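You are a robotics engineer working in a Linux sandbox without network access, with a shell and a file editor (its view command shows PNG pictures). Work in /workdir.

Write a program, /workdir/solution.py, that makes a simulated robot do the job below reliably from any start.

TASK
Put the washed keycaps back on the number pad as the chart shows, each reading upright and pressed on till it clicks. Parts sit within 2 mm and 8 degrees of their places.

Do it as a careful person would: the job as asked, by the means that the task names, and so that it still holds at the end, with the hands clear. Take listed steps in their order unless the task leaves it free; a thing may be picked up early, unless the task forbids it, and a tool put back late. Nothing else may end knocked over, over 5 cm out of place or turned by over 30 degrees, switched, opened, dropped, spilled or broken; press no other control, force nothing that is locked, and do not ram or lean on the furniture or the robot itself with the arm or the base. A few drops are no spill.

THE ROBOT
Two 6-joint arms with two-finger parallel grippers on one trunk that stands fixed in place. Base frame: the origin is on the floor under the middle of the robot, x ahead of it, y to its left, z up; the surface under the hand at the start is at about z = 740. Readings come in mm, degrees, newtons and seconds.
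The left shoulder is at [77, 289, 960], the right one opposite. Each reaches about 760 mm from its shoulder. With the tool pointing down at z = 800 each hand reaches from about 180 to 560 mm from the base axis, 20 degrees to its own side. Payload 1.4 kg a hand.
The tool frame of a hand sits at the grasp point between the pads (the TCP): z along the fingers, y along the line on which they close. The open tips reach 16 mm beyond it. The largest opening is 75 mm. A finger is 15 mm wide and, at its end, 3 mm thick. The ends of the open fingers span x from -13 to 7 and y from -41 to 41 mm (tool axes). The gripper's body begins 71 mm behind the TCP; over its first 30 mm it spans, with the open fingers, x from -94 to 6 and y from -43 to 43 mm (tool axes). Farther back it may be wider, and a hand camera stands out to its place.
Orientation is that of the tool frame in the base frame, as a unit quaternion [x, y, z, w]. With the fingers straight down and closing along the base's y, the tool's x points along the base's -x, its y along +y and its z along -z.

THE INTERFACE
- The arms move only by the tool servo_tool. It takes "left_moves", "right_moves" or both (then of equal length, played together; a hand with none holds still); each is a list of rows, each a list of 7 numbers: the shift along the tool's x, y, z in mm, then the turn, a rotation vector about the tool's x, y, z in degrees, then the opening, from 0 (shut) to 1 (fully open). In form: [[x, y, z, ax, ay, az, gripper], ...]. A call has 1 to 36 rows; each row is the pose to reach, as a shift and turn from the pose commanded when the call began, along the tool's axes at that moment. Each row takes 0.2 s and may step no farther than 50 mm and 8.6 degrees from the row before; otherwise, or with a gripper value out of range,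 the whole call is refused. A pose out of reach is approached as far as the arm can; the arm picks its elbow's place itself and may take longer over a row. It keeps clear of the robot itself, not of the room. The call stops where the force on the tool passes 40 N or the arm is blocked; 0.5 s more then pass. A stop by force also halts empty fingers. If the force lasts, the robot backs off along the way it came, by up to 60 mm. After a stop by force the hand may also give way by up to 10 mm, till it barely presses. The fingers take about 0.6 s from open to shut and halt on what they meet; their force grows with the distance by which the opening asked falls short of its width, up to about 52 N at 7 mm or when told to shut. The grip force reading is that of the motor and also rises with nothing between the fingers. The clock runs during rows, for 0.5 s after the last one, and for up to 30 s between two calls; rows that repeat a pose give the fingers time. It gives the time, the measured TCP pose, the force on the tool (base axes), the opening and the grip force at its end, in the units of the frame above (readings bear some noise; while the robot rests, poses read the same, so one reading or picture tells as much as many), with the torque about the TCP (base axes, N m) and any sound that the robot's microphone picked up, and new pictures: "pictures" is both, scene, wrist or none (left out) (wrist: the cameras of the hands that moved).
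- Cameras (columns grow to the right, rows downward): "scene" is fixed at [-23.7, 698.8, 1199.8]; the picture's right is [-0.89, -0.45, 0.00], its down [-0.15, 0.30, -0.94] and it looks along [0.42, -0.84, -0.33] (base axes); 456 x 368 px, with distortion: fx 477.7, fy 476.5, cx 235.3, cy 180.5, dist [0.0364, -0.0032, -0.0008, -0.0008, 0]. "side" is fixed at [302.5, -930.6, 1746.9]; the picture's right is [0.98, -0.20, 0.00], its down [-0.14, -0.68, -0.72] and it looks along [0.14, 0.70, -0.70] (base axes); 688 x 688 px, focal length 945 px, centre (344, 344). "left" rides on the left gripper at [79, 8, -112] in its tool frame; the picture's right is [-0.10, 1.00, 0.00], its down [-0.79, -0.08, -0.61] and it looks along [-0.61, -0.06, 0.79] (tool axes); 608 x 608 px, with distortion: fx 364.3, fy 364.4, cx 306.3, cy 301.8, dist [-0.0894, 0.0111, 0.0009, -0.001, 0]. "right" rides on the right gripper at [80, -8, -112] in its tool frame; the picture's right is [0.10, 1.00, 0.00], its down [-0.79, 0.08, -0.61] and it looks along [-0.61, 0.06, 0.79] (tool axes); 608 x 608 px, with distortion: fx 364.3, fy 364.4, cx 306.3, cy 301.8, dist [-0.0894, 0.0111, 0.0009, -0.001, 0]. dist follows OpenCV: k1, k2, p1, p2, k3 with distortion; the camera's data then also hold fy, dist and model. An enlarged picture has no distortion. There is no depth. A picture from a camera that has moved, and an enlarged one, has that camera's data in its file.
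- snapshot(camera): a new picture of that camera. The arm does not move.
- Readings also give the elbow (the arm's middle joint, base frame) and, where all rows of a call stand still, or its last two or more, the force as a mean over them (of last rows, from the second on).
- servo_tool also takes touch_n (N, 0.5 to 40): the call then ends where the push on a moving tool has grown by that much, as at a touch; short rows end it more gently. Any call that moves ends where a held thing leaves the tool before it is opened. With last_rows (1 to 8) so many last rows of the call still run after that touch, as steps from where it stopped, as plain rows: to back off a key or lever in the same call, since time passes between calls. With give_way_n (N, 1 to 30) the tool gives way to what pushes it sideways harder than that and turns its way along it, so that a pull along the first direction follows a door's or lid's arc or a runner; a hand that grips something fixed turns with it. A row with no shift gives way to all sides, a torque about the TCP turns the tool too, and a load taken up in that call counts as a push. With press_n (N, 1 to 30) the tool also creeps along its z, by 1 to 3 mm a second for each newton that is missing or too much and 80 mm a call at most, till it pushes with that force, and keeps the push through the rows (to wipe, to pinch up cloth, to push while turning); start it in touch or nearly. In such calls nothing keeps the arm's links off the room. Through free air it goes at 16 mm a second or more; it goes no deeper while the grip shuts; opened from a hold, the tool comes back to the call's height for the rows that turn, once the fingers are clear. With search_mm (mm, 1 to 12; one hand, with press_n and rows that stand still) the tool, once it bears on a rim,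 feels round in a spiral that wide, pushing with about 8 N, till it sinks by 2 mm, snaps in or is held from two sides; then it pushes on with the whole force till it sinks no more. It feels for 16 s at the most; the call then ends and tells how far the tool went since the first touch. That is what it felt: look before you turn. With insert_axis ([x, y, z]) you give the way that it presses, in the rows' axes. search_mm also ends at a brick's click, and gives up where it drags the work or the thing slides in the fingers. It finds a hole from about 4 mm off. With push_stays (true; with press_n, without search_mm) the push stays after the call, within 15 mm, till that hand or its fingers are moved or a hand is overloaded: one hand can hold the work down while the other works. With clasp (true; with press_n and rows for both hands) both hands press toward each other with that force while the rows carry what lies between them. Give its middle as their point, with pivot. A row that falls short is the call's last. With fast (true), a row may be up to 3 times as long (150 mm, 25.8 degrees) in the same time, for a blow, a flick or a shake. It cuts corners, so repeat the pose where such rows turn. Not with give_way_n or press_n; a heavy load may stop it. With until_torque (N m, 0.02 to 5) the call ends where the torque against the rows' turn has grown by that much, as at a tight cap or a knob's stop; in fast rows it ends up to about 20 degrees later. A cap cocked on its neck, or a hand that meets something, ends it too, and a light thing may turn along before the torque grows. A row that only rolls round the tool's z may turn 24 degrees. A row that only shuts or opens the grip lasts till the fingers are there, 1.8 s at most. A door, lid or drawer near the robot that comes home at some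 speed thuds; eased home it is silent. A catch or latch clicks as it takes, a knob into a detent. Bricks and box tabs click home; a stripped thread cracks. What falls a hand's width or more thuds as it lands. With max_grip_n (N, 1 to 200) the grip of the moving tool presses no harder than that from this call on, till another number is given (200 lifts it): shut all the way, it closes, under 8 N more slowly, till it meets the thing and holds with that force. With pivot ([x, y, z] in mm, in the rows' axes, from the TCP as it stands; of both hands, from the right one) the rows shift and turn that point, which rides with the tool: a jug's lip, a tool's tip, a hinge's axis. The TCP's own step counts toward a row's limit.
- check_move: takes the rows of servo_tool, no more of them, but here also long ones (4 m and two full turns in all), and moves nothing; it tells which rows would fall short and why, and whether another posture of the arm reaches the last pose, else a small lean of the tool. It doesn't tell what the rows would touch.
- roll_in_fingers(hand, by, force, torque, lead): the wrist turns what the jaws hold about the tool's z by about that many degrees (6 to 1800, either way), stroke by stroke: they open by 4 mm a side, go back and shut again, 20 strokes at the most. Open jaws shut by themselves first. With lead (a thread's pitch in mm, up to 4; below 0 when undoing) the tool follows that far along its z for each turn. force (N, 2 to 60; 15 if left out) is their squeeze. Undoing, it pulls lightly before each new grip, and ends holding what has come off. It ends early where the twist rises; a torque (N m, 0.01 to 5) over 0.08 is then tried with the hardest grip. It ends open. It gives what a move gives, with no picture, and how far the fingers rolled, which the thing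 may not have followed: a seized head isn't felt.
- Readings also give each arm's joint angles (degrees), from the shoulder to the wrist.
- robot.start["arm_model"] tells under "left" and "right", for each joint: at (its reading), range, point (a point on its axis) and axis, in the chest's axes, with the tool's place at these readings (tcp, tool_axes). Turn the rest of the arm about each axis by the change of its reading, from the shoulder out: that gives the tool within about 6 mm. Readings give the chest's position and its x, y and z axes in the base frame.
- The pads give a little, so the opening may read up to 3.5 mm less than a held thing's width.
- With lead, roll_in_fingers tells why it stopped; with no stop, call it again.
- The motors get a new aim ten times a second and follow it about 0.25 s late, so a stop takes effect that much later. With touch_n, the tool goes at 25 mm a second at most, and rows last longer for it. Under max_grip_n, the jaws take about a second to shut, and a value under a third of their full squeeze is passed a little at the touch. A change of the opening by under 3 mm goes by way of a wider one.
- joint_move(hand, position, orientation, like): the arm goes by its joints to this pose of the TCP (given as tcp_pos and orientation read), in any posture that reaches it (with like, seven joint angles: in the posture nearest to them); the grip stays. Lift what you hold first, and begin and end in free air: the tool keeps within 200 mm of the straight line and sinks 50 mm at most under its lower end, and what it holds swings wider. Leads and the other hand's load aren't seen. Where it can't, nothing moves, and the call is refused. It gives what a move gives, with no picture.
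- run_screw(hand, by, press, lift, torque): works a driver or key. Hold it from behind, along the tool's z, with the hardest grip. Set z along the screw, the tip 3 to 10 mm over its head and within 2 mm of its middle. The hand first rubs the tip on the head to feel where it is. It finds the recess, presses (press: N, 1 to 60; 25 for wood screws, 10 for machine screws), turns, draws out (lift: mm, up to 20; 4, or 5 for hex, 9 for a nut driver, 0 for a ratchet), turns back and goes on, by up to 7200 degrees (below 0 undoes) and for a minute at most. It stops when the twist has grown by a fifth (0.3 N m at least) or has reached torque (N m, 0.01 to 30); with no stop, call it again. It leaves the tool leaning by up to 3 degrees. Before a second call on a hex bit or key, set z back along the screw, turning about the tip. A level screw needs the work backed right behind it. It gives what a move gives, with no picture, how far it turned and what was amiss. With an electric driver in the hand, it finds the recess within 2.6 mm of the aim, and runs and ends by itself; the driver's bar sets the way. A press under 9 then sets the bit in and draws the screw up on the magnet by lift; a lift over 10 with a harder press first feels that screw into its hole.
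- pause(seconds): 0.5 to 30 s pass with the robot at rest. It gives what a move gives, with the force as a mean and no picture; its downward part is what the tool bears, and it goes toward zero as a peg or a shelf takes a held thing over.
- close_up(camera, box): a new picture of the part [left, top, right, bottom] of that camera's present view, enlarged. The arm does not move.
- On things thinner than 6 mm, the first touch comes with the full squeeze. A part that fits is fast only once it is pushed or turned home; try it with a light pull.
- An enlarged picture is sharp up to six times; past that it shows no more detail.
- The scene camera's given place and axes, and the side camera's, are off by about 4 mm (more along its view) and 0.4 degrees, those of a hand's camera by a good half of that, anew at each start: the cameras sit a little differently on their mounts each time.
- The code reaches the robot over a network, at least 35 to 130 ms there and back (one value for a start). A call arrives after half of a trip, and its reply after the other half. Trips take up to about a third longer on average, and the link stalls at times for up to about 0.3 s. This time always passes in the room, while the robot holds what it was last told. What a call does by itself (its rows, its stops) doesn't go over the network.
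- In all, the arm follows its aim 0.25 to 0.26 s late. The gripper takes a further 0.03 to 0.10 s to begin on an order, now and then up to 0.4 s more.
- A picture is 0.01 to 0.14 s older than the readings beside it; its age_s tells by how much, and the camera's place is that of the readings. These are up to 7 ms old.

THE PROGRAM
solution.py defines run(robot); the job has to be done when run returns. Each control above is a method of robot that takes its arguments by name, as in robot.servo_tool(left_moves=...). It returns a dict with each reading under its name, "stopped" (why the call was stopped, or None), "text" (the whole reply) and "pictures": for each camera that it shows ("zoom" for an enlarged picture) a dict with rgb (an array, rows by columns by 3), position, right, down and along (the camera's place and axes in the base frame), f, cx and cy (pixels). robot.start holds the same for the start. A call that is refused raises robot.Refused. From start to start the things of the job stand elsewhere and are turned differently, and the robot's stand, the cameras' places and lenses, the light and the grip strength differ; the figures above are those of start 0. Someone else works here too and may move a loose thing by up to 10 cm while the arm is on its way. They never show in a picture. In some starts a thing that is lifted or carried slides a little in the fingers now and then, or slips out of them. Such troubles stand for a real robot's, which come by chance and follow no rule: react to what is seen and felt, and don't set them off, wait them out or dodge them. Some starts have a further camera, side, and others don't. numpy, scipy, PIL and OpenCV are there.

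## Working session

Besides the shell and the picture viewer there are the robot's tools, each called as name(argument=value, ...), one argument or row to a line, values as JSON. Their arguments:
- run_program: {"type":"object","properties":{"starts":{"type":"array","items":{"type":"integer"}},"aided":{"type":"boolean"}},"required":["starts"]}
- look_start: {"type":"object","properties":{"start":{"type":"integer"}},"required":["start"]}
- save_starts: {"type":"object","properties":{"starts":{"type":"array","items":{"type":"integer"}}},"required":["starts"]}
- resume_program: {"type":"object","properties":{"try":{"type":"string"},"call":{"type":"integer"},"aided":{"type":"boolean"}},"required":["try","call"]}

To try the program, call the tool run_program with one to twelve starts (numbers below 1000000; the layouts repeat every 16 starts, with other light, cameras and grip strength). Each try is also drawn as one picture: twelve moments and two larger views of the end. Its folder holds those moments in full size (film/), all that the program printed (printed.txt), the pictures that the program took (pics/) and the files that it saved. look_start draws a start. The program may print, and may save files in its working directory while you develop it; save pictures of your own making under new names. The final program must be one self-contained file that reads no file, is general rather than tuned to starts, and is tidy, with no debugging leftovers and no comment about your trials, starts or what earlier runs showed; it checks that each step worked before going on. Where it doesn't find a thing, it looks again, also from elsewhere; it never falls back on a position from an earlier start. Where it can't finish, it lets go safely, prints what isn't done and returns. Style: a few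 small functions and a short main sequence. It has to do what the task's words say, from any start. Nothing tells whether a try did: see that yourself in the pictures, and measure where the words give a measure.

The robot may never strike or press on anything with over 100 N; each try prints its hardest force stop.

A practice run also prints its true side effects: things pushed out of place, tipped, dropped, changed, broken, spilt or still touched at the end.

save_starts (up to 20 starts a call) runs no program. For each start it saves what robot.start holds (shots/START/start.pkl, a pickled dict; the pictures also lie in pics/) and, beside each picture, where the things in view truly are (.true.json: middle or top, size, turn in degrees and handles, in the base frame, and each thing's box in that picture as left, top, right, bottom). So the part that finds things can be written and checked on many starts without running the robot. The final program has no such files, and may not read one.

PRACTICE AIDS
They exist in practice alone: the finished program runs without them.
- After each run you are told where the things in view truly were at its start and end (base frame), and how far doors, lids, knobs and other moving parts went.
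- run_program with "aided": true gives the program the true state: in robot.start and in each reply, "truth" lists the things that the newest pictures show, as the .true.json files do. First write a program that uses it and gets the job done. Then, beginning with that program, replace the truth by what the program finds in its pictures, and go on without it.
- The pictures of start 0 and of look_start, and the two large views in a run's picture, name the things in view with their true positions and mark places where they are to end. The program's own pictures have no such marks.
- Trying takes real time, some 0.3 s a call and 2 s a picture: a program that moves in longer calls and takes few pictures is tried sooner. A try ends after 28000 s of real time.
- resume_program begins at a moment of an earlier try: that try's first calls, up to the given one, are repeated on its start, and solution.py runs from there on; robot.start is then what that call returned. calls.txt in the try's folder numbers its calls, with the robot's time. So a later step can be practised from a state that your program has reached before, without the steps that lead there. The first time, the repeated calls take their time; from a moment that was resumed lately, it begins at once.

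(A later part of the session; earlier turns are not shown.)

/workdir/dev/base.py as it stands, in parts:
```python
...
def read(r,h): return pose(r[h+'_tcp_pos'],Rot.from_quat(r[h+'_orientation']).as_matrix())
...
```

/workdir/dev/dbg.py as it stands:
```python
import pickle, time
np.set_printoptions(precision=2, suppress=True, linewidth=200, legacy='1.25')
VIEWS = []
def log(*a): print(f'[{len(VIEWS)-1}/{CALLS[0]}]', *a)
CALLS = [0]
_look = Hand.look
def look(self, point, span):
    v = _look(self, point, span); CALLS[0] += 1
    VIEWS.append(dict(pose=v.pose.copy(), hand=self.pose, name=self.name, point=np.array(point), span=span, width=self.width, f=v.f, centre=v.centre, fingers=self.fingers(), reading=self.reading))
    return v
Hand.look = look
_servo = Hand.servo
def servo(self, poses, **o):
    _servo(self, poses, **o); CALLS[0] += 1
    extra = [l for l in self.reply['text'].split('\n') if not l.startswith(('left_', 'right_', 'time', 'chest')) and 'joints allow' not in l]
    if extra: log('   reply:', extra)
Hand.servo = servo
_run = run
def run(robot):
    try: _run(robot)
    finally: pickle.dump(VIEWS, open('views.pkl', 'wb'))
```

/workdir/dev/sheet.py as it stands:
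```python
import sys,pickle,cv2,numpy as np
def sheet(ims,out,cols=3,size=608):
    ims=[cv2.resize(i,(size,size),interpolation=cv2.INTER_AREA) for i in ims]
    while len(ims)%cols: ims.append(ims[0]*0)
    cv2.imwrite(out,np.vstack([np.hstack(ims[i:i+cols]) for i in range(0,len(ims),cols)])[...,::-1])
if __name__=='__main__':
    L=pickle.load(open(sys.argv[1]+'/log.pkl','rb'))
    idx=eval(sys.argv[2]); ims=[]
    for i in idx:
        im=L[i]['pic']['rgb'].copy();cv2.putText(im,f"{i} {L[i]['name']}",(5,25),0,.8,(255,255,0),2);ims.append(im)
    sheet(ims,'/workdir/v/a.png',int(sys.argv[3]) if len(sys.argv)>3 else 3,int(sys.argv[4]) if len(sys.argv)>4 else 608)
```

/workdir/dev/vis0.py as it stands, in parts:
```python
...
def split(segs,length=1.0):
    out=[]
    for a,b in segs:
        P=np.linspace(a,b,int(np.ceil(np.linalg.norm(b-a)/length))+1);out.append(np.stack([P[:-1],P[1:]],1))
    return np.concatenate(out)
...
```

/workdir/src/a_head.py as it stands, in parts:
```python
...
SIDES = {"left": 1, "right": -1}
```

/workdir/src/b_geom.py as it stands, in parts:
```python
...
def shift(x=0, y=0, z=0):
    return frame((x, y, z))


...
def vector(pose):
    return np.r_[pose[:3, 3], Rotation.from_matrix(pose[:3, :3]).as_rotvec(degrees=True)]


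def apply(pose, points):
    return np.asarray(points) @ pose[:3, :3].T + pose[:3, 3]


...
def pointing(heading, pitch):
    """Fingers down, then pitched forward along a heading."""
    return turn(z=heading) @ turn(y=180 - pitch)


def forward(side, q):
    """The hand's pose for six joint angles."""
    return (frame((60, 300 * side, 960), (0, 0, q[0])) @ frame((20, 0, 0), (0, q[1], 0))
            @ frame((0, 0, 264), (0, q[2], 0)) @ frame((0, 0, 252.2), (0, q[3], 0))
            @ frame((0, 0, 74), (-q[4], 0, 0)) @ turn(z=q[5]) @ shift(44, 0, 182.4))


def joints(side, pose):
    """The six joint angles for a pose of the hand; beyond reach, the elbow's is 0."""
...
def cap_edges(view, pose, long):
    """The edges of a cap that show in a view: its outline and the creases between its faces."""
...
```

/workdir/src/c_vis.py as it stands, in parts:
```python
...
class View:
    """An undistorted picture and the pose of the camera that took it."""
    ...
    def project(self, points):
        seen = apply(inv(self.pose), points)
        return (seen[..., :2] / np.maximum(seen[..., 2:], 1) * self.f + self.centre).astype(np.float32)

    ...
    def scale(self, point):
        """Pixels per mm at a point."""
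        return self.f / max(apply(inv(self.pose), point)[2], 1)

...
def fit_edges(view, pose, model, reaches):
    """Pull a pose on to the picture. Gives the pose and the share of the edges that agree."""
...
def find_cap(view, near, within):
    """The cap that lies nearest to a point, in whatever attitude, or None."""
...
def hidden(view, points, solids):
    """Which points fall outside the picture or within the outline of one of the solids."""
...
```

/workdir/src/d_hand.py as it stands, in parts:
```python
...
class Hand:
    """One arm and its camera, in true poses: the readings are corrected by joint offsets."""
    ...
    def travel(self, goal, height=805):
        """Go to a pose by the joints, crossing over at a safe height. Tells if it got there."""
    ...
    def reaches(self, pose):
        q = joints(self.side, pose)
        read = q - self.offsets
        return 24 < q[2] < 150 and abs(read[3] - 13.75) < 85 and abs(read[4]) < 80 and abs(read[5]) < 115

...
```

View /workdir/runs/008_start6/film.png

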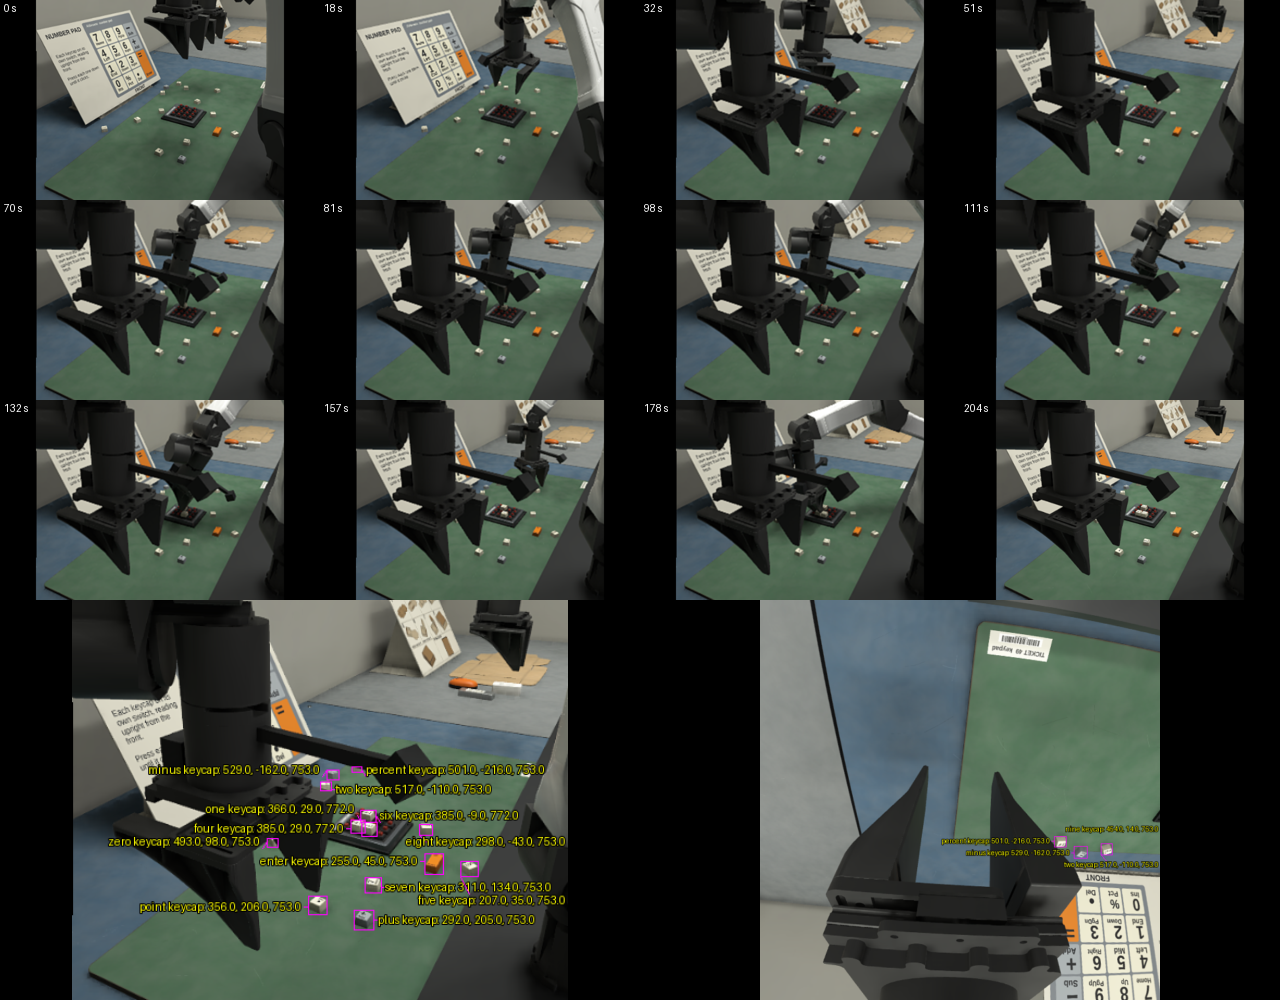

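```bash
cd /workdir && ls runs/008_start6/ runs/008_start6/pics | head -30; cat > dev/lib.py <<'E'
import sys,pickle,glob,cv2,numpy as np
sys.path.insert(0,'/workdir/dev')
from sheet import sheet
np.set_printoptions(precision=2, suppress=True, linewidth=200, legacy='1.25')
def log(*a): print(*a)
def load(run):
    run=glob.glob(f'/workdir/runs/{run}*')[0]
    V=pickle.load(open(run+'/views.pkl','rb'))
    P=sorted(glob.glob(run+'/pics/*zoom*.png'),key=lambda p:int(p.split('/')[-1].split('_')[0]))
    for v,p in zip(V,P): v['path']=p
    return V
def rgb(v): return cv2.imread(v['path'])[...,::-1].copy()
def show(V,idx,cols=4,size=400):
    ims=[]
    for i in idx:
        im=rgb(V[i]);cv2.putText(im,str(i),(5,35),0,1.2,(255,255,0),2);ims.append(im)
    sheet(ims,'/workdir/v/a.png',cols,size)
E
cd dev; python -c "
from lib import *
V=load('008');print(len(V),V[-1].get('path'));show(V,[13,14,15,16,20,23,25,27,32,33,37,41,50,52,58,63])"
```

```text
runs/008_start6/:
calls.txt
film
film.png
pics
printed.txt
solution.py
views.pkl

runs/008_start6/pics:
000_left.json
000_left.png
000_right.json
000_right.png
000_scene.json
000_scene.png
000_side.json
000_side.png
007_zoom.json
007_zoom.png
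009_zoom.json
009_zoom.png
012_zoom.json
012_zoom.png
014_zoom.json
014_zoom.png
017_zoom.json
017_zoom.png
022_zoom.json
022_zoom.png
64 /workdir/runs/008_start6/pics/195_zoom.png
```

View /workdir/v/a.png

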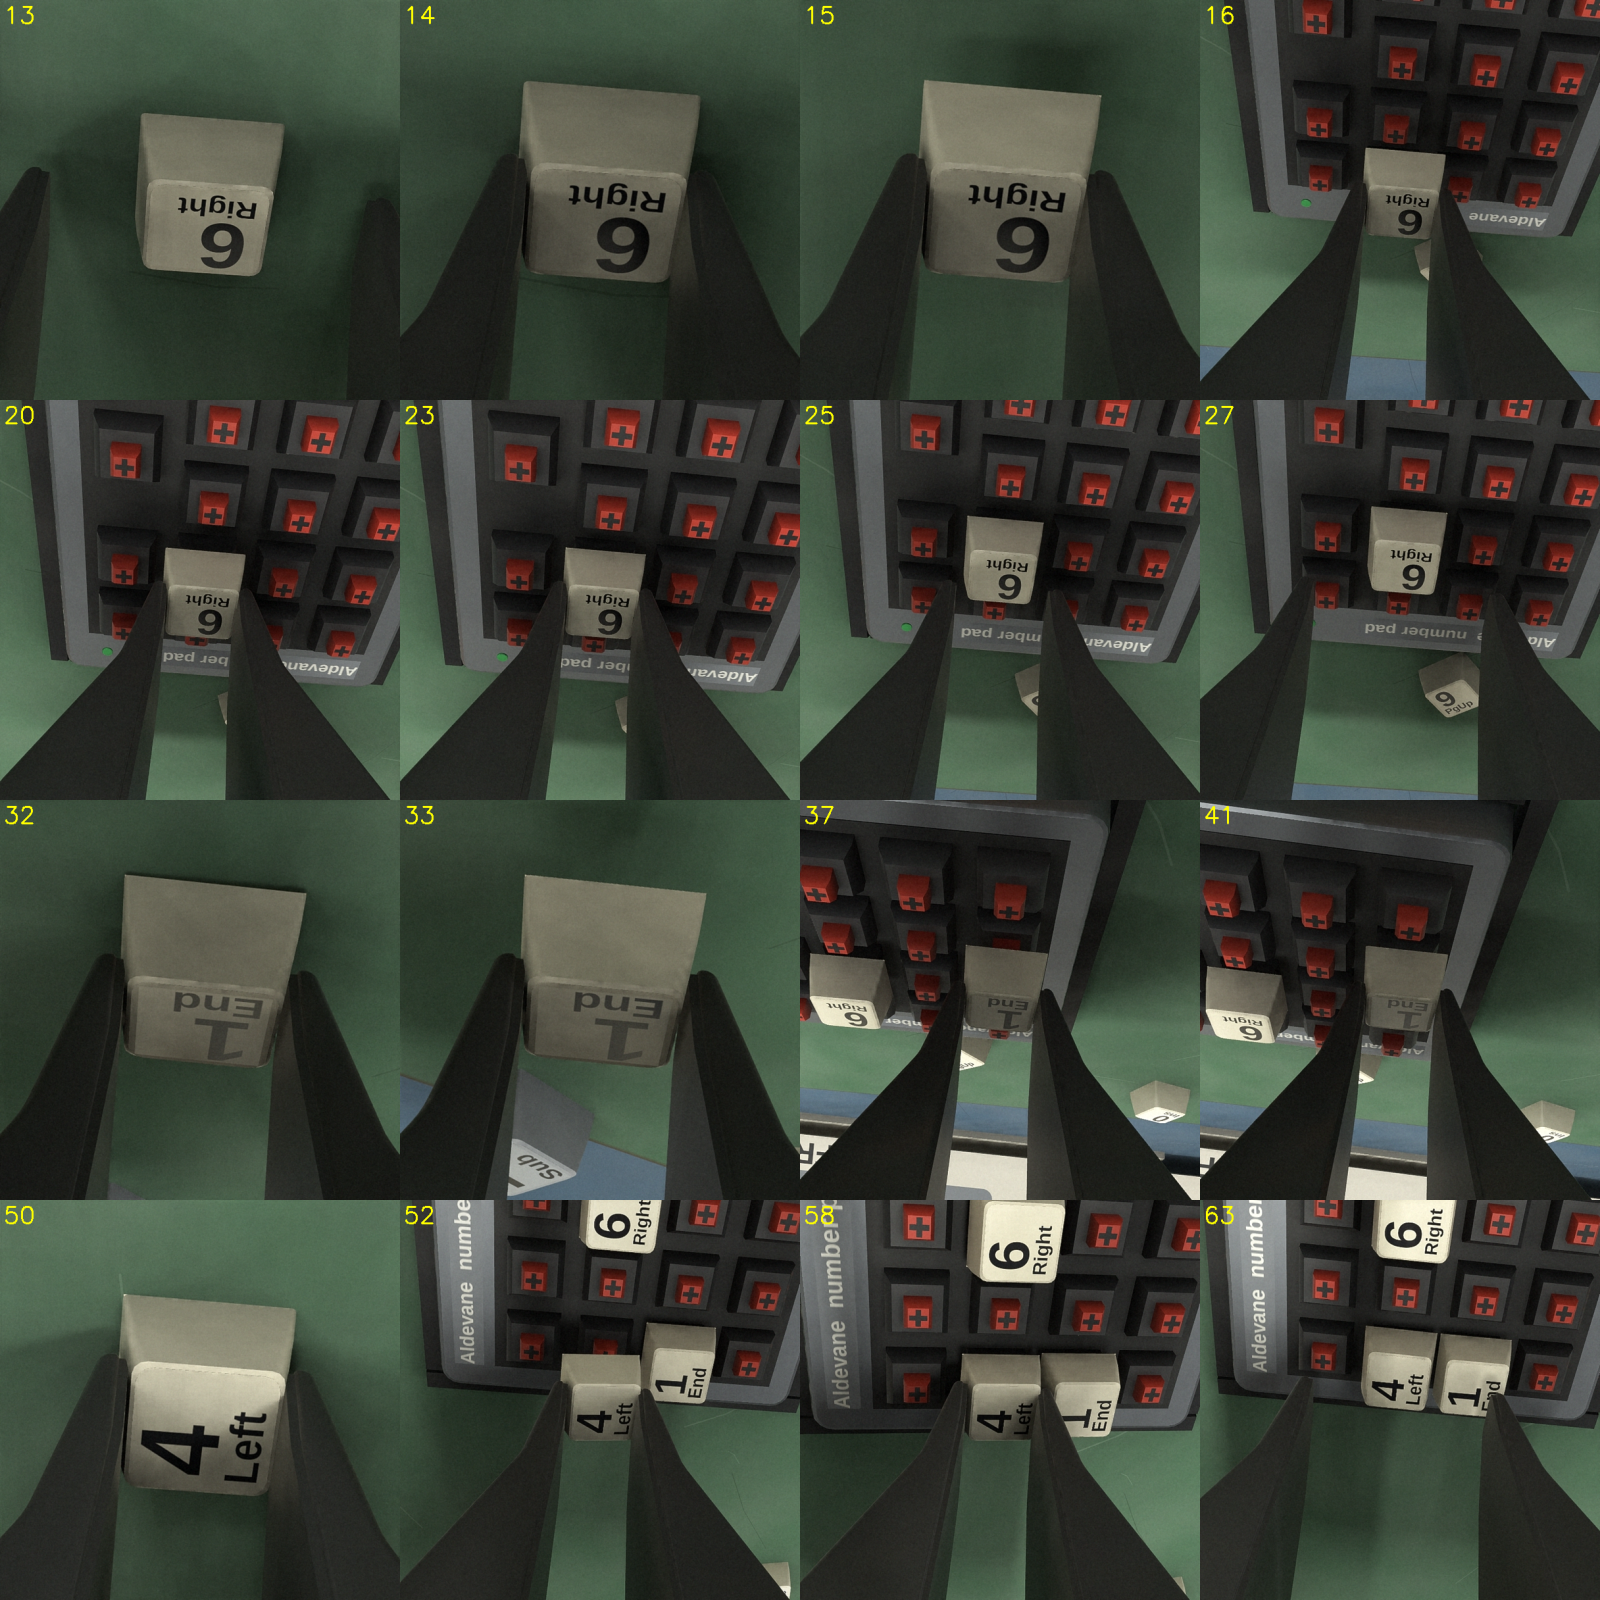

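```bash
cd /workdir/dev && cat > t3.py <<'E'
from lib import *
for f in 'a_head b_geom c_vis d_hand'.split(): exec(open(f'/workdir/src/{f}.py').read())
V=load('008')
def view(v): return View(dict(rgb=rgb(v),f=v['f'],cx=v['centre'][0],cy=v['centre'][1]),v['pose'])
def fingers(pose,width):
    sections = [(0.5, -6, 6, 3.5), (-22, -17, 9, 8), (-75, -70, 16, 35)]
    rings = [[[(x, side * (width / 2 + y), z) for x in (front, back) for y in (-.8, thick)]
              for z, front, back, thick in sections] for side in (-1, 1)]
    return [apply(pose, finger[k] + finger[k + 1]) for finger in rings for k in range(2)]
ims=[]
for pre,rng in ((13,range(14,24)),(31,range(32,42)),(49,range(50,60))):
    v=V[pre];c=find_cap(view(v),v['point'],15);H0=inv(v['hand'])@c.pose;print('pre',vector(H0))
    for i in rng:
        v=V[i];w=view(v);F=fingers(v['hand'],v['width'])
        def model(p):
            e=cap_edges(w,p,False);return e[~hidden(w,apply(p,e.mean(1)),F)]
        g=H0.copy();g[1,3]=0
        r=int(np.clip(1.3*w.scale(v['hand'][:3,3]),4,16))
        p,s=fit_edges(w,v['hand']@g,model,(r,r,r//2,3,2,2));H=inv(v['hand'])@p
        print(i,round(s,2),H[:3,3]-g[:3,3],vector(H@inv(g))[3:])
        if i-pre in(2,5):
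            im=rgb(v)
            for q in w.project(apply(p,model(p).mean(1))): cv2.circle(im,tuple(np.int32(q*16)),24,(255,0,0),-1,cv2.LINE_AA,4)
            for s in F: cv2.polylines(im,[np.int32(cv2.convexHull(w.project(s)))],True,(0,255,255))
            ims.append(im)
sheet(ims,'/workdir/v/a.png',3,608)
E
python t3.py; ls ../runs/008_start6/film; cat ../runs/008_start6/pics/000_scene.json; head -12 ../runs/008_start6/calls.txt | cut -c1-200
```

```text
pre [   3.29   -0.18    5.31  121.81 -122.61  -11.53]
14 0.94 [-0.18  0.03 -0.68] [-0.08 -0.08  0.45]
15 0.75 [ 0.91  0.12 -1.91] [-2.4   3.56 -0.72]
16 0.97 [ 0.08  0.01 -0.97] [-0.5  -0.04  0.52]
17 0.79 [ 1.11  0.07 -3.22] [-4.04 -1.25 -1.47]
18 0.9 [-0.08 -0.02 -0.64] [-0.11 -0.    0.72]
19 0.93 [-0.01 -0.01 -0.8 ] [-0.27 -0.1   0.57]
20 0.98 [ 0.08  0.01 -1.  ] [-0.64 -0.24  0.42]
21 0.94 [-0.   -0.01 -0.81] [-0.25 -0.15  0.63]
22 0.99 [ 0.04  0.02 -0.89] [-0.49 -0.22  0.49]
23 0.99 [ 0.05  0.04 -0.9 ] [-0.61 -0.3   0.41]
pre [   7.46    1.06    5.54  113.18 -112.91  -25.6 ]
32 0.29 [ 0.74  0.16 -2.11] [-0.17 -1.97 -0.58]
33 0.29 [ 0.55  0.16 -2.24] [-0.1  -4.07 -0.67]
34 0.38 [ 1.4   0.07 -2.9 ] [-3.11 -1.4   0.62]
35 0.4 [ 0.25  0.09 -1.84] [-1.99 -3.41  0.03]
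36 0.41 [ 0.04  0.1  -1.46] [-1.47 -4.05  0.21]
37 0.4 [ 0.82  0.1  -2.1 ] [-1.46 -2.73 -0.16]
38 0.41 [ 1.56  0.13 -3.95] [-4.03 -4.68  0.62]
39 0.6 [-0.2   0.14 -3.56] [-2.68 -8.66  0.35]
40 0.41 [ 1.57  0.11 -3.6 ] [-3.54 -3.04  0.81]
41 0.37 [ 0.7   0.19 -2.59] [-5.32 -4.3   1.69]
pre [  -0.08    0.28    6.08 -179.49    0.38    0.54]
50 0.97 [ 0.39  0.04 -0.88] [ 0.12 -0.14  0.38]
51 0.96 [ 0.53 -0.03 -0.98] [ 1.03 -0.17  0.23]
52 0.95 [ 0.8  -0.77 -0.41] [ 7.83 -0.31  0.38]
53 0.84 [ 0.6  -0.71  0.03] [ 7.84 -0.16  0.26]
54 0.87 [ 0.81 -0.77 -0.39] [ 7.96 -0.32  0.39]
55 0.88 [ 0.82 -0.75 -0.41] [ 7.74 -0.28  0.23]
56 0.9 [ 0.83 -0.76 -0.42] [ 7.82 -0.27  0.35]
57 0.88 [ 0.86 -0.76 -0.48] [ 7.72 -0.3   0.26]
58 0.88 [ 0.83 -0.75 -0.43] [ 7.69 -0.32  0.28]
59 0.9 [ 0.86 -0.76 -0.49] [ 7.69 -0.35  0.3 ]
00_0s.png
01_18s.png
02_32s.png
03_51s.png
04_70s.png
05_81s.png
06_98s.png
07_111s.png
08_132s.png
09_157s.png
10_178s.png
11_204s.png
{"position": [75.4, 687.9, 1193.3], "right": [-0.8825, -0.4703, 0.0], "down": [-0.2132, 0.4001, -0.8913], "along": [0.4192, -0.7866, -0.4534], "f": 502.7, "cx": 235.3, "cy": 180.5, "fy": 501.5, "dist": [0.0364, -0.0032, -0.0008, -0.0008, 0], "model": "radial", "age_s": 0.071}1 3.0 s servo_tool
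2 5.7 s servo_tool
3 9.9 s servo_tool
4 12.3 s servo_tool
5 12.4 s close_up
6 14.9 s servo_tool
7 15.0 s close_up
8 17.7 s servo_tool
9 17.8 s close_up
10 20.8 s servo_tool
11 20.9 s close_up
12 23.8 s servo_tool
```

View /workdir/v/a.png

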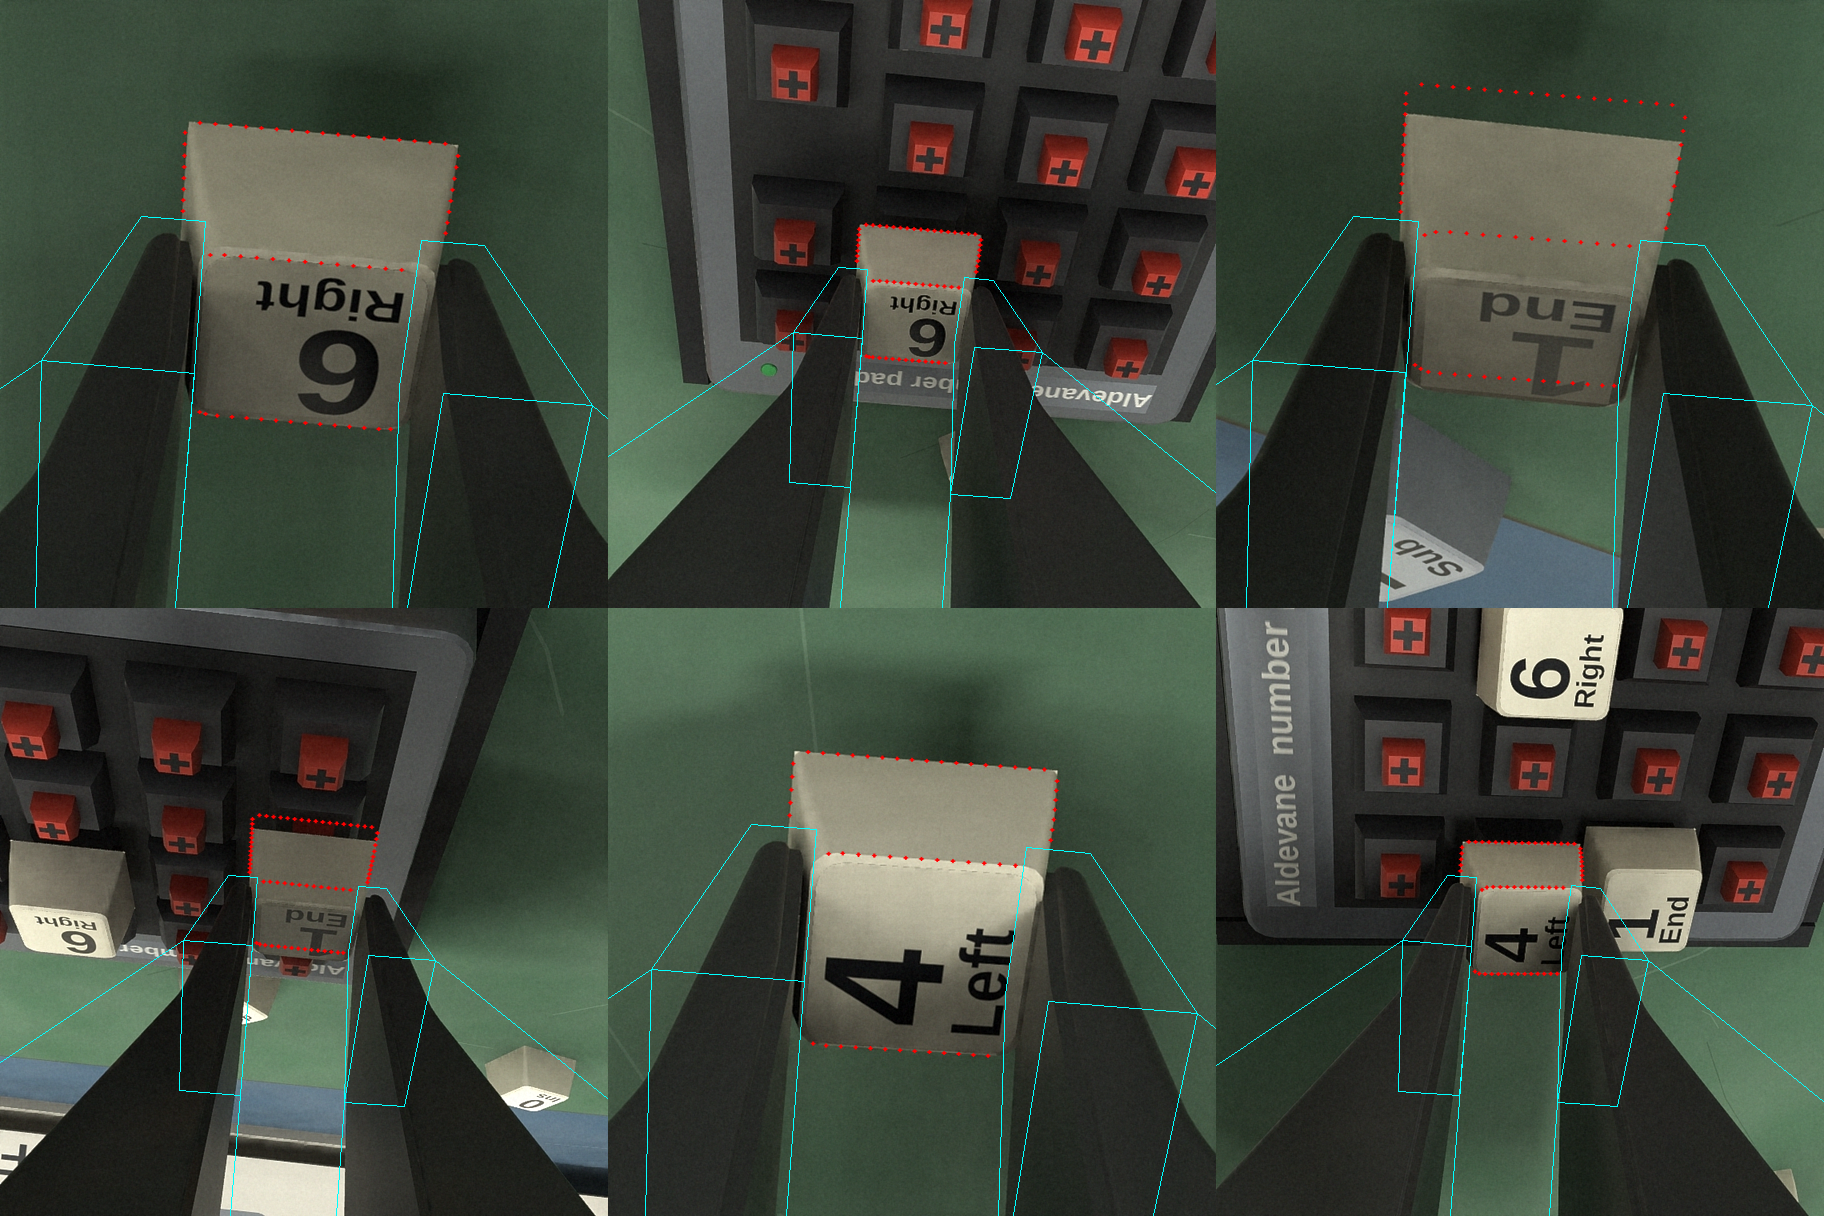

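```bash
cd /workdir/dev && cat > t4.py <<'E'
from lib import *
import json
for f in 'a_head b_geom c_vis d_hand'.split(): exec(open(f'/workdir/src/{f}.py').read())
V=load('008')
for a in (13,31,49,23,41,59): print(a,vector(inv(V[a]['hand'])@V[a+1]['hand']))
im=cv2.imread('../runs/008_start6/film/03_51s.png');print(im.shape)
a=cv2.resize(im,None,fx=3,fy=3,interpolation=cv2.INTER_CUBIC)
j=json.load(open('../runs/008_start6/pics/000_scene.json'));C=np.eye(4);C[:3,:3]=np.c_[j['right'],j['down'],j['along']];C[:3,3]=j['position']
w=View(dict(rgb=a,f=j['f']*3,cx=j['cx']*3+1,cy=j['cy']*3+1),C)
T=shift(260,430,930)@pointing(0,0)
for p in [(78,7.6,-127),(0,37.5,0),(0,-37.5,0),(-94,43,-87),(6,43,-87),(6,43,-117),(-94,43,-117)]+[(78+20*np.cos(t),7.6,-127+20*np.sin(t)) for t in np.arange(0,6.3,.3)]:
    cv2.circle(a,tuple(np.int32(w.project(apply(T,p)))),3,(0,255,255),-1)
cv2.imwrite('../v/a.png',a)
E
python t4.py
```

```text
13 [-0.23 -0.33  0.45 -0.01  0.01 -0.13]
31 [ 0.5  -0.01  1.    0.03  0.12  0.25]
49 [-0.23  0.13  0.51  0.03  0.11 -0.03]
23 [ 0.27 -0.1   0.36 -0.    0.    0.  ]
41 [ 0.4   0.77 -1.17 -0.03 -0.   -0.11]
59 [-0.43 -0.84 -0.23  0.25 -0.08 -0.09]
(400, 640, 3)
```

View /workdir/v/a.png

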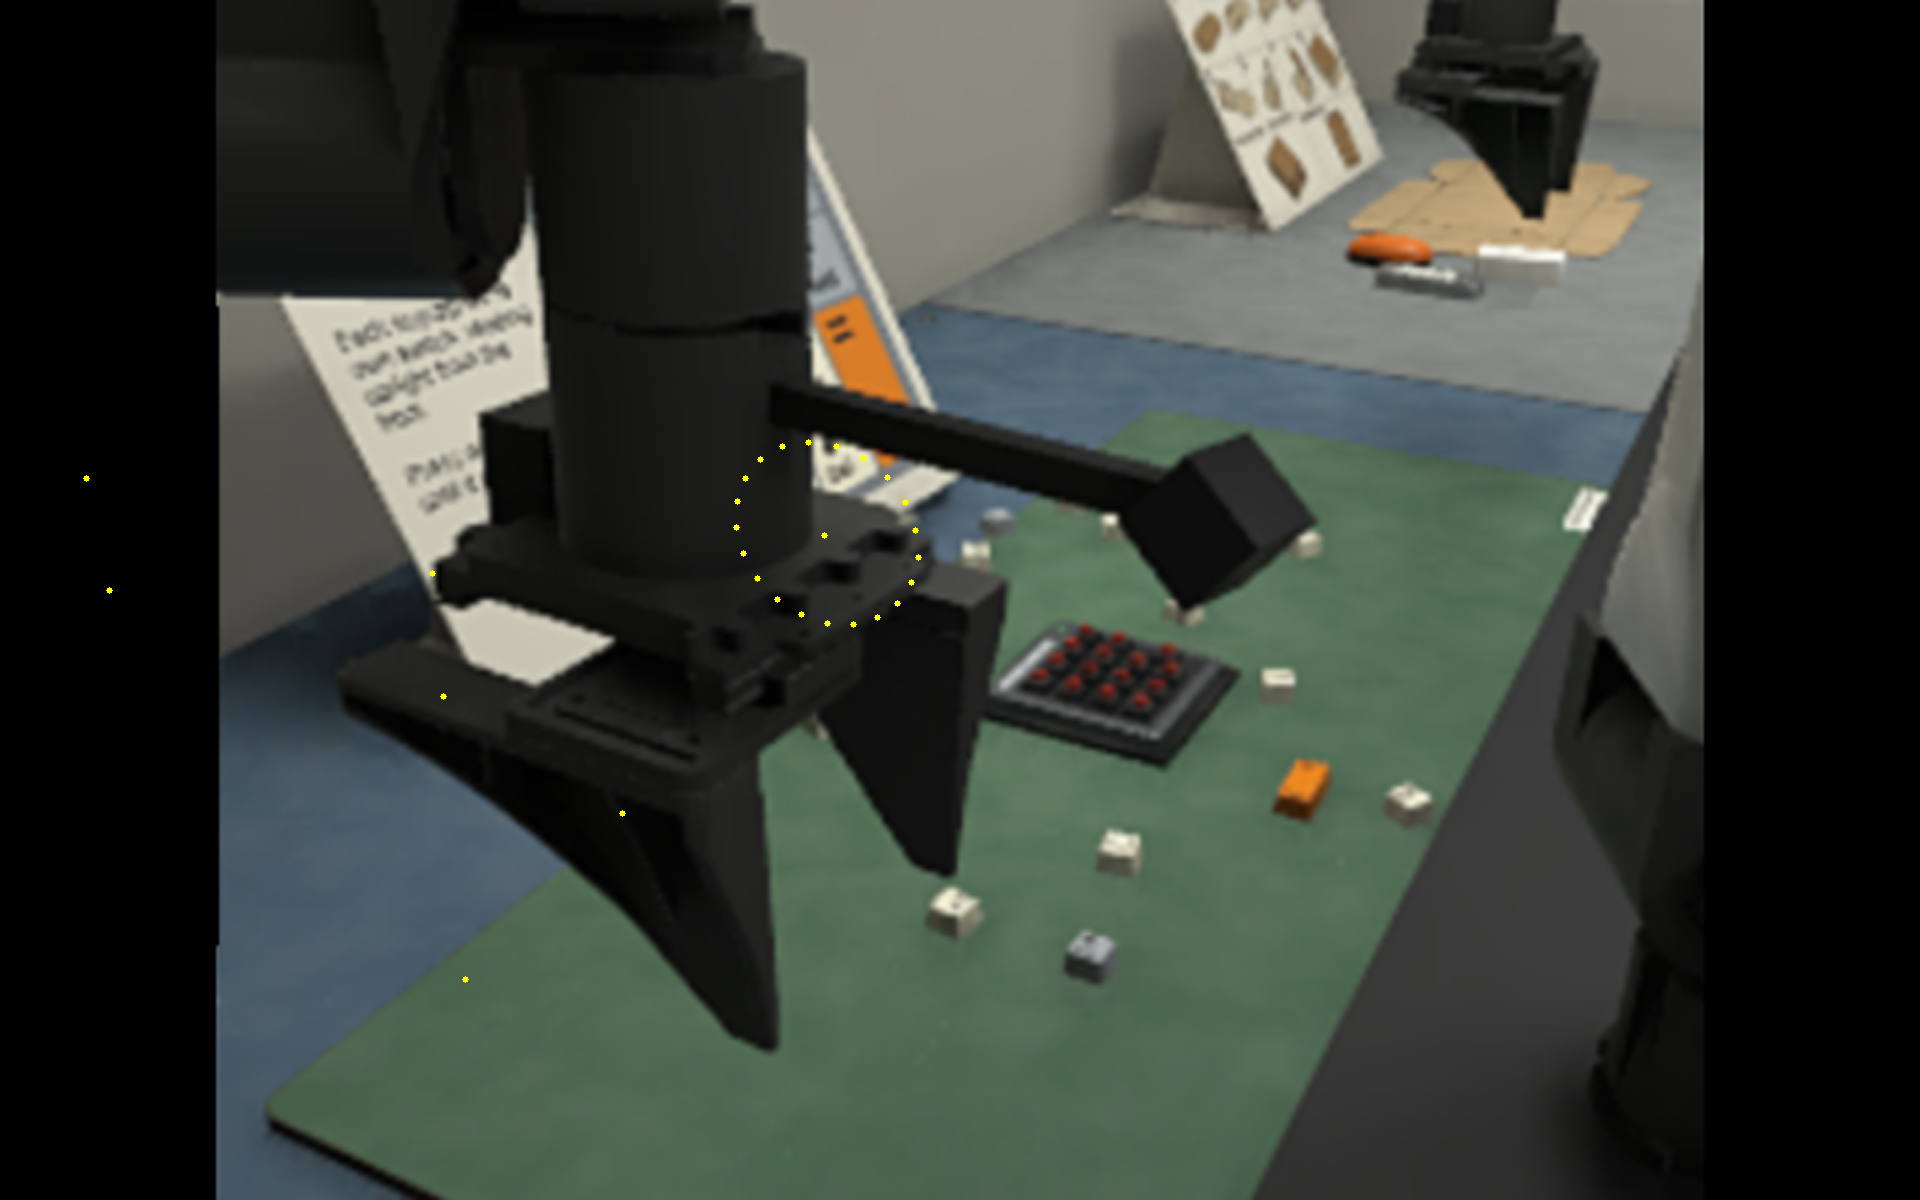

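```bash
cd /workdir && cat dev/e4.py; python - <<'E'
import pickle
s=pickle.load(open('shots/0/start.pkl','rb'))
print(s['arm_model']['left'])
E
grep -h -m6 -i "short" runs/00[1-7]*/printed.txt | cut -c1-500 | head -20
```

```text
def run(robot):
    A={h:Arm(robot,h) for h in ('left','right')}
    things={t['name']:t for t in robot.start['truth']}
    A['left'].go(tool([280,400,950]))
    for h in ('right','left'):
        a=A[h]
        for n,t in things.items():
            if 'keycap' not in n or (t['centre'][1]>0)!=(h=='left'): continue
            X=np.array(t['centre'],float)
            az=np.degrees(np.arctan2(X[1]-(300 if h=='left' else -300),X[0]-60))
            for yaw,off in ((az+70,[40,0,55]),(az,[0,0,55]),(az-60,[20,0,55])):
                for pitch in (0,10,20,30,40,50):
                    T=aim(X,yaw,pitch,off);T[2,3]=max(T[2,3],805)
                    if ok(h,T):break
                else: print('skip',n);continue
                if (T@[80,0,-112,1])[0]<190: print('near',n);continue
                a.cmd=a.now();a.go(T,step=48)
                if abs(a.err()).max()>5: print(n,a.err())
                if yaw==az: a.pic('wide')
                a.pic(n,boxat(pix(h,(np.linalg.inv(T)@[*X,1])[:3]),160 if 'enter' in n else 120))
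        a.go(tool([300,250 if h=='left' else -250,850]))
        for g in (75,50,30,15,0):
            a.go(a.cmd,g=g,hold=3);a.pic('tips',boxat(pix(h,[0,0,12]),230 if g>30 else 110))
        a.go(tool([280,400 if h=='left' else -400,950]),g=75)
    save()
{'at': [33.3, 19.8, 0.0, 84.2, 75.99, 90.26, 33.22], 'range': [[-148.0, 173.0], [-88.0, 118.0], [0.0, 0.0], [2.0, 175.0], [-88.0, 88.0], [2.0, 178.0], [-118.0, 118.0]], 'point': [[60.0, 300.0, -40.9], [76.7, 289.0, 0.0], [76.7, 289.0, 0.0], [151.4, 239.9, 248.4], [362.2, 101.4, 247.4], [395.3, 79.7, 173.4], [362.4, 101.5, 138.1]], 'axis': [[0.0, 0.0, -1.0], [0.5491, 0.8358, 0.0], [0.0, 0.0, 0.0], [0.5491, 0.8358, 0.0], [0.5491, 0.8358, 0.0], [0.8358, -0.5491, 0.0004], [-0.0028, -0.0036, 1.0]], 'slides': [False, False, False, False, False, False, False], 'tcp': [318.7, 102.1, 7.0], 'tool_axes': [[-1.0, 0.0014, -0.0028], [0.0014, 1.0, 0.0036], [0.0028, 0.0036, -1.0]]}
{'stopped': None, 'text': 'right hand would fall short: row 1 (row 1: joint 4 at its end (1 is at the shoulder); short by 171.0 mm and 0.0 degrees; no clear posture reaches the last pose from here)', 'right hand would fall short': 'row 1 (row 1: joint 4 at its end (1 is at the shoulder); short by 171.0 mm and 0.0 degrees; no clear posture reaches the last pose from here)', 'truth': [{'name': 'seven keycap', 'centre': [311.0, 134.0, 753.0], 'size': [18.0, 18.0, 11.0], 'yaw': -79.0, 'tilt': 0, 'fo
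{'stopped': None, 'text': "right hand would fall short: row 1 (row 1: the arm would meet the robot's body; short by 30.0 mm and 0.0 degrees; no clear posture reaches the last pose from here)", 'right hand would fall short': "row 1 (row 1: the arm would meet the robot's body; short by 30.0 mm and 0.0 degrees; no clear posture reaches the last pose from here)", 'truth': [{'name': 'seven keycap', 'centre': [311.0, 134.0, 753.0], 'size': [18.0, 18.0, 11.0], 'yaw': -79.0, 'tilt': 0, 'foot_top_z': [74
{'stopped': None, 'text': 'right hand would fall short: row 1 (row 1: joint 6 at its end (1 is at the shoulder); short by 20.0 mm and 16.0 degrees; no clear posture reaches the last pose from here)', 'right hand would fall short': 'row 1 (row 1: joint 6 at its end (1 is at the shoulder); short by 20.0 mm and 16.0 degrees; no clear posture reaches the last pose from here)', 'truth': [{'name': 'seven keycap', 'centre': [311.0, 134.0, 753.0], 'size': [18.0, 18.0, 11.0], 'yaw': -79.0, 'tilt': 0, 'fo
```

View /workdir/start0/pics/000_side.png

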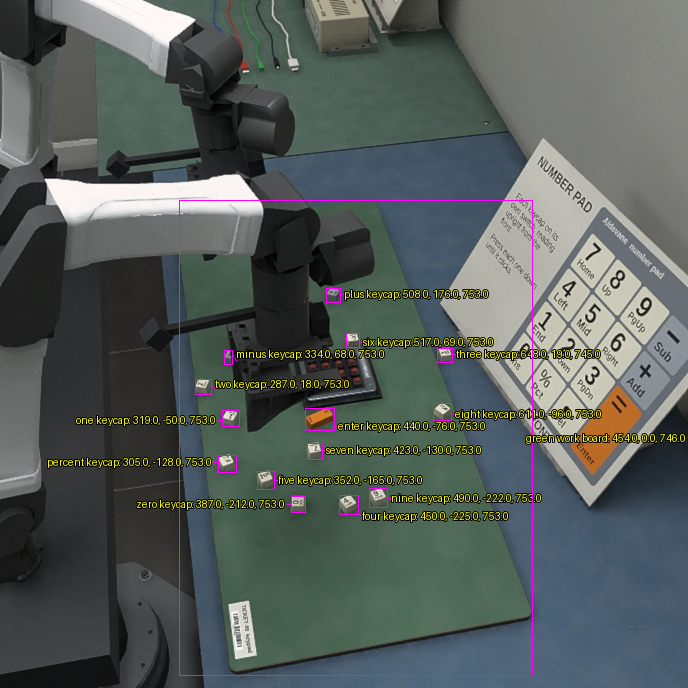

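```bash
cd /workdir && cat > dev/x2.py <<'E'
def run(robot):
    L,R=hands=[Hand(robot,n) for n in SIDES]
    for h in hands: h.travel(shift(260,430*h.side,930)@pointing(0,0))
    R.opening=30;R.travel(shift(360,-200,830)@pointing(10,0))
    rng=np.random.default_rng(0);out=[]
    while len(out)<500:
        T=shift(rng.uniform(130,300),rng.uniform(-450,150),753)@pointing(rng.uniform(-180,180),rng.uniform(-35,50))
        if not R.reaches(T): continue
        q0,q1=joints(-1,R.pose),joints(-1,shift(z=50)@T)
        P=[forward(-1,q0+(q1-q0)*s) for s in (.33,.67,1)]+[T]
        rows=[[*vector(shift(z=16)@inv(R.reading)@p@shift(z=-16)).tolist(),.4] for p in P]
        t=robot.check_move(right_moves=rows)['text'];out.append((T,t))
    pickle.dump(out,open('probe.pkl','wb'))
E
cat src/a_head.py src/b_geom.py src/c_vis.py src/d_hand.py dev/x2.py dev/dbg.py > solution.py
```

```text
(no output)
```

run_program(
  starts=[6],
  aided=true,
)

```text
start 6: the program ran to its end; ended at 56 s after 503 calls; force stops 0; side effects: none; picture: runs/009_start6/film.png
truly, at the start (base frame, mm): seven keycap middle [311.0, 134.0, 753.0], turned -79.0 degrees; eight keycap middle [298.0, -43.0, 753.0], turned 118.0 degrees; nine keycap middle [454.0, 14.0, 753.0], turned 130.0 degrees; minus keycap middle [529.0, -162.0, 753.0], turned -108.0 degrees; four keycap middle [344.0, -223.0, 753.0], turned 152.0 degrees; five keycap middle [207.0, 35.0, 753.0], turned 147.0 degrees; six keycap middle [376.0, -103.0, 753.0], turned -107.0 degrees; plus keycap middle [292.0, 205.0, 753.0], turned 178.0 degrees; one keycap middle [458.0, -191.0, 753.0], turned -61.0 degrees; two keycap middle [517.0, -110.0, 753.0], turned 31.0 degrees; three keycap middle [558.0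, 176.0, 745.0], turned -46.0 degrees; enter keycap middle [255.0, 45.0, 753.0], turned -179.0 degrees; zero keycap middle [493.0, 98.0, 753.0], turned -113.0 degrees; percent keycap middle [501.0, -216.0, 753.0], turned -171.0 degrees; point keycap middle [356.0, 206.0, 753.0], turned -5.0 degrees; number pad middle [379.0, 0.0, 759.0], turned -90.0 degrees
truly, at the end (base frame, mm): seven keycap middle [311.0, 134.0, 753.0], turned -79.0 degrees; eight keycap middle [298.0, -43.0, 753.0], turned 118.0 degrees; nine keycap middle [454.0, 14.0, 753.0], turned 130.0 degrees; minus keycap middle [529.0, -162.0, 753.0], turned -108.0 degrees; four keycap middle [344.0, -223.0, 753.0], turned 152.0 degrees; five keycap middle [207.0, 35.0, 753.0], turned 147.0 degrees; six keycap middle [376.0, -103.0, 753.0], turned -107.0 degrees; plus keycap middle [292.0, 205.0, 753.0], turned 178.0 degrees; one keycap middle [458.0, -191.0, 753.0], turned -61.0 degrees; two keycap middle [517.0, -110.0, 753.0], turned 31.0 degrees; three keycap middle [558.0, 176.0, 745.0], turned -46.0 degrees; enter keycap middle [255.0, 45.0, 753.0], turned -179.0 degrees; zero keycap middle [493.0, 98.0, 753.0], turned -113.0 degrees; percent keycap middle [501.0, -216.0, 753.0], turned -171.0 degrees; point keycap middle [356.0, 206.0, 753.0], turned -5.0 degrees; number pad middle [379.0, 0.0, 759.0], turned -90.0 degrees
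```

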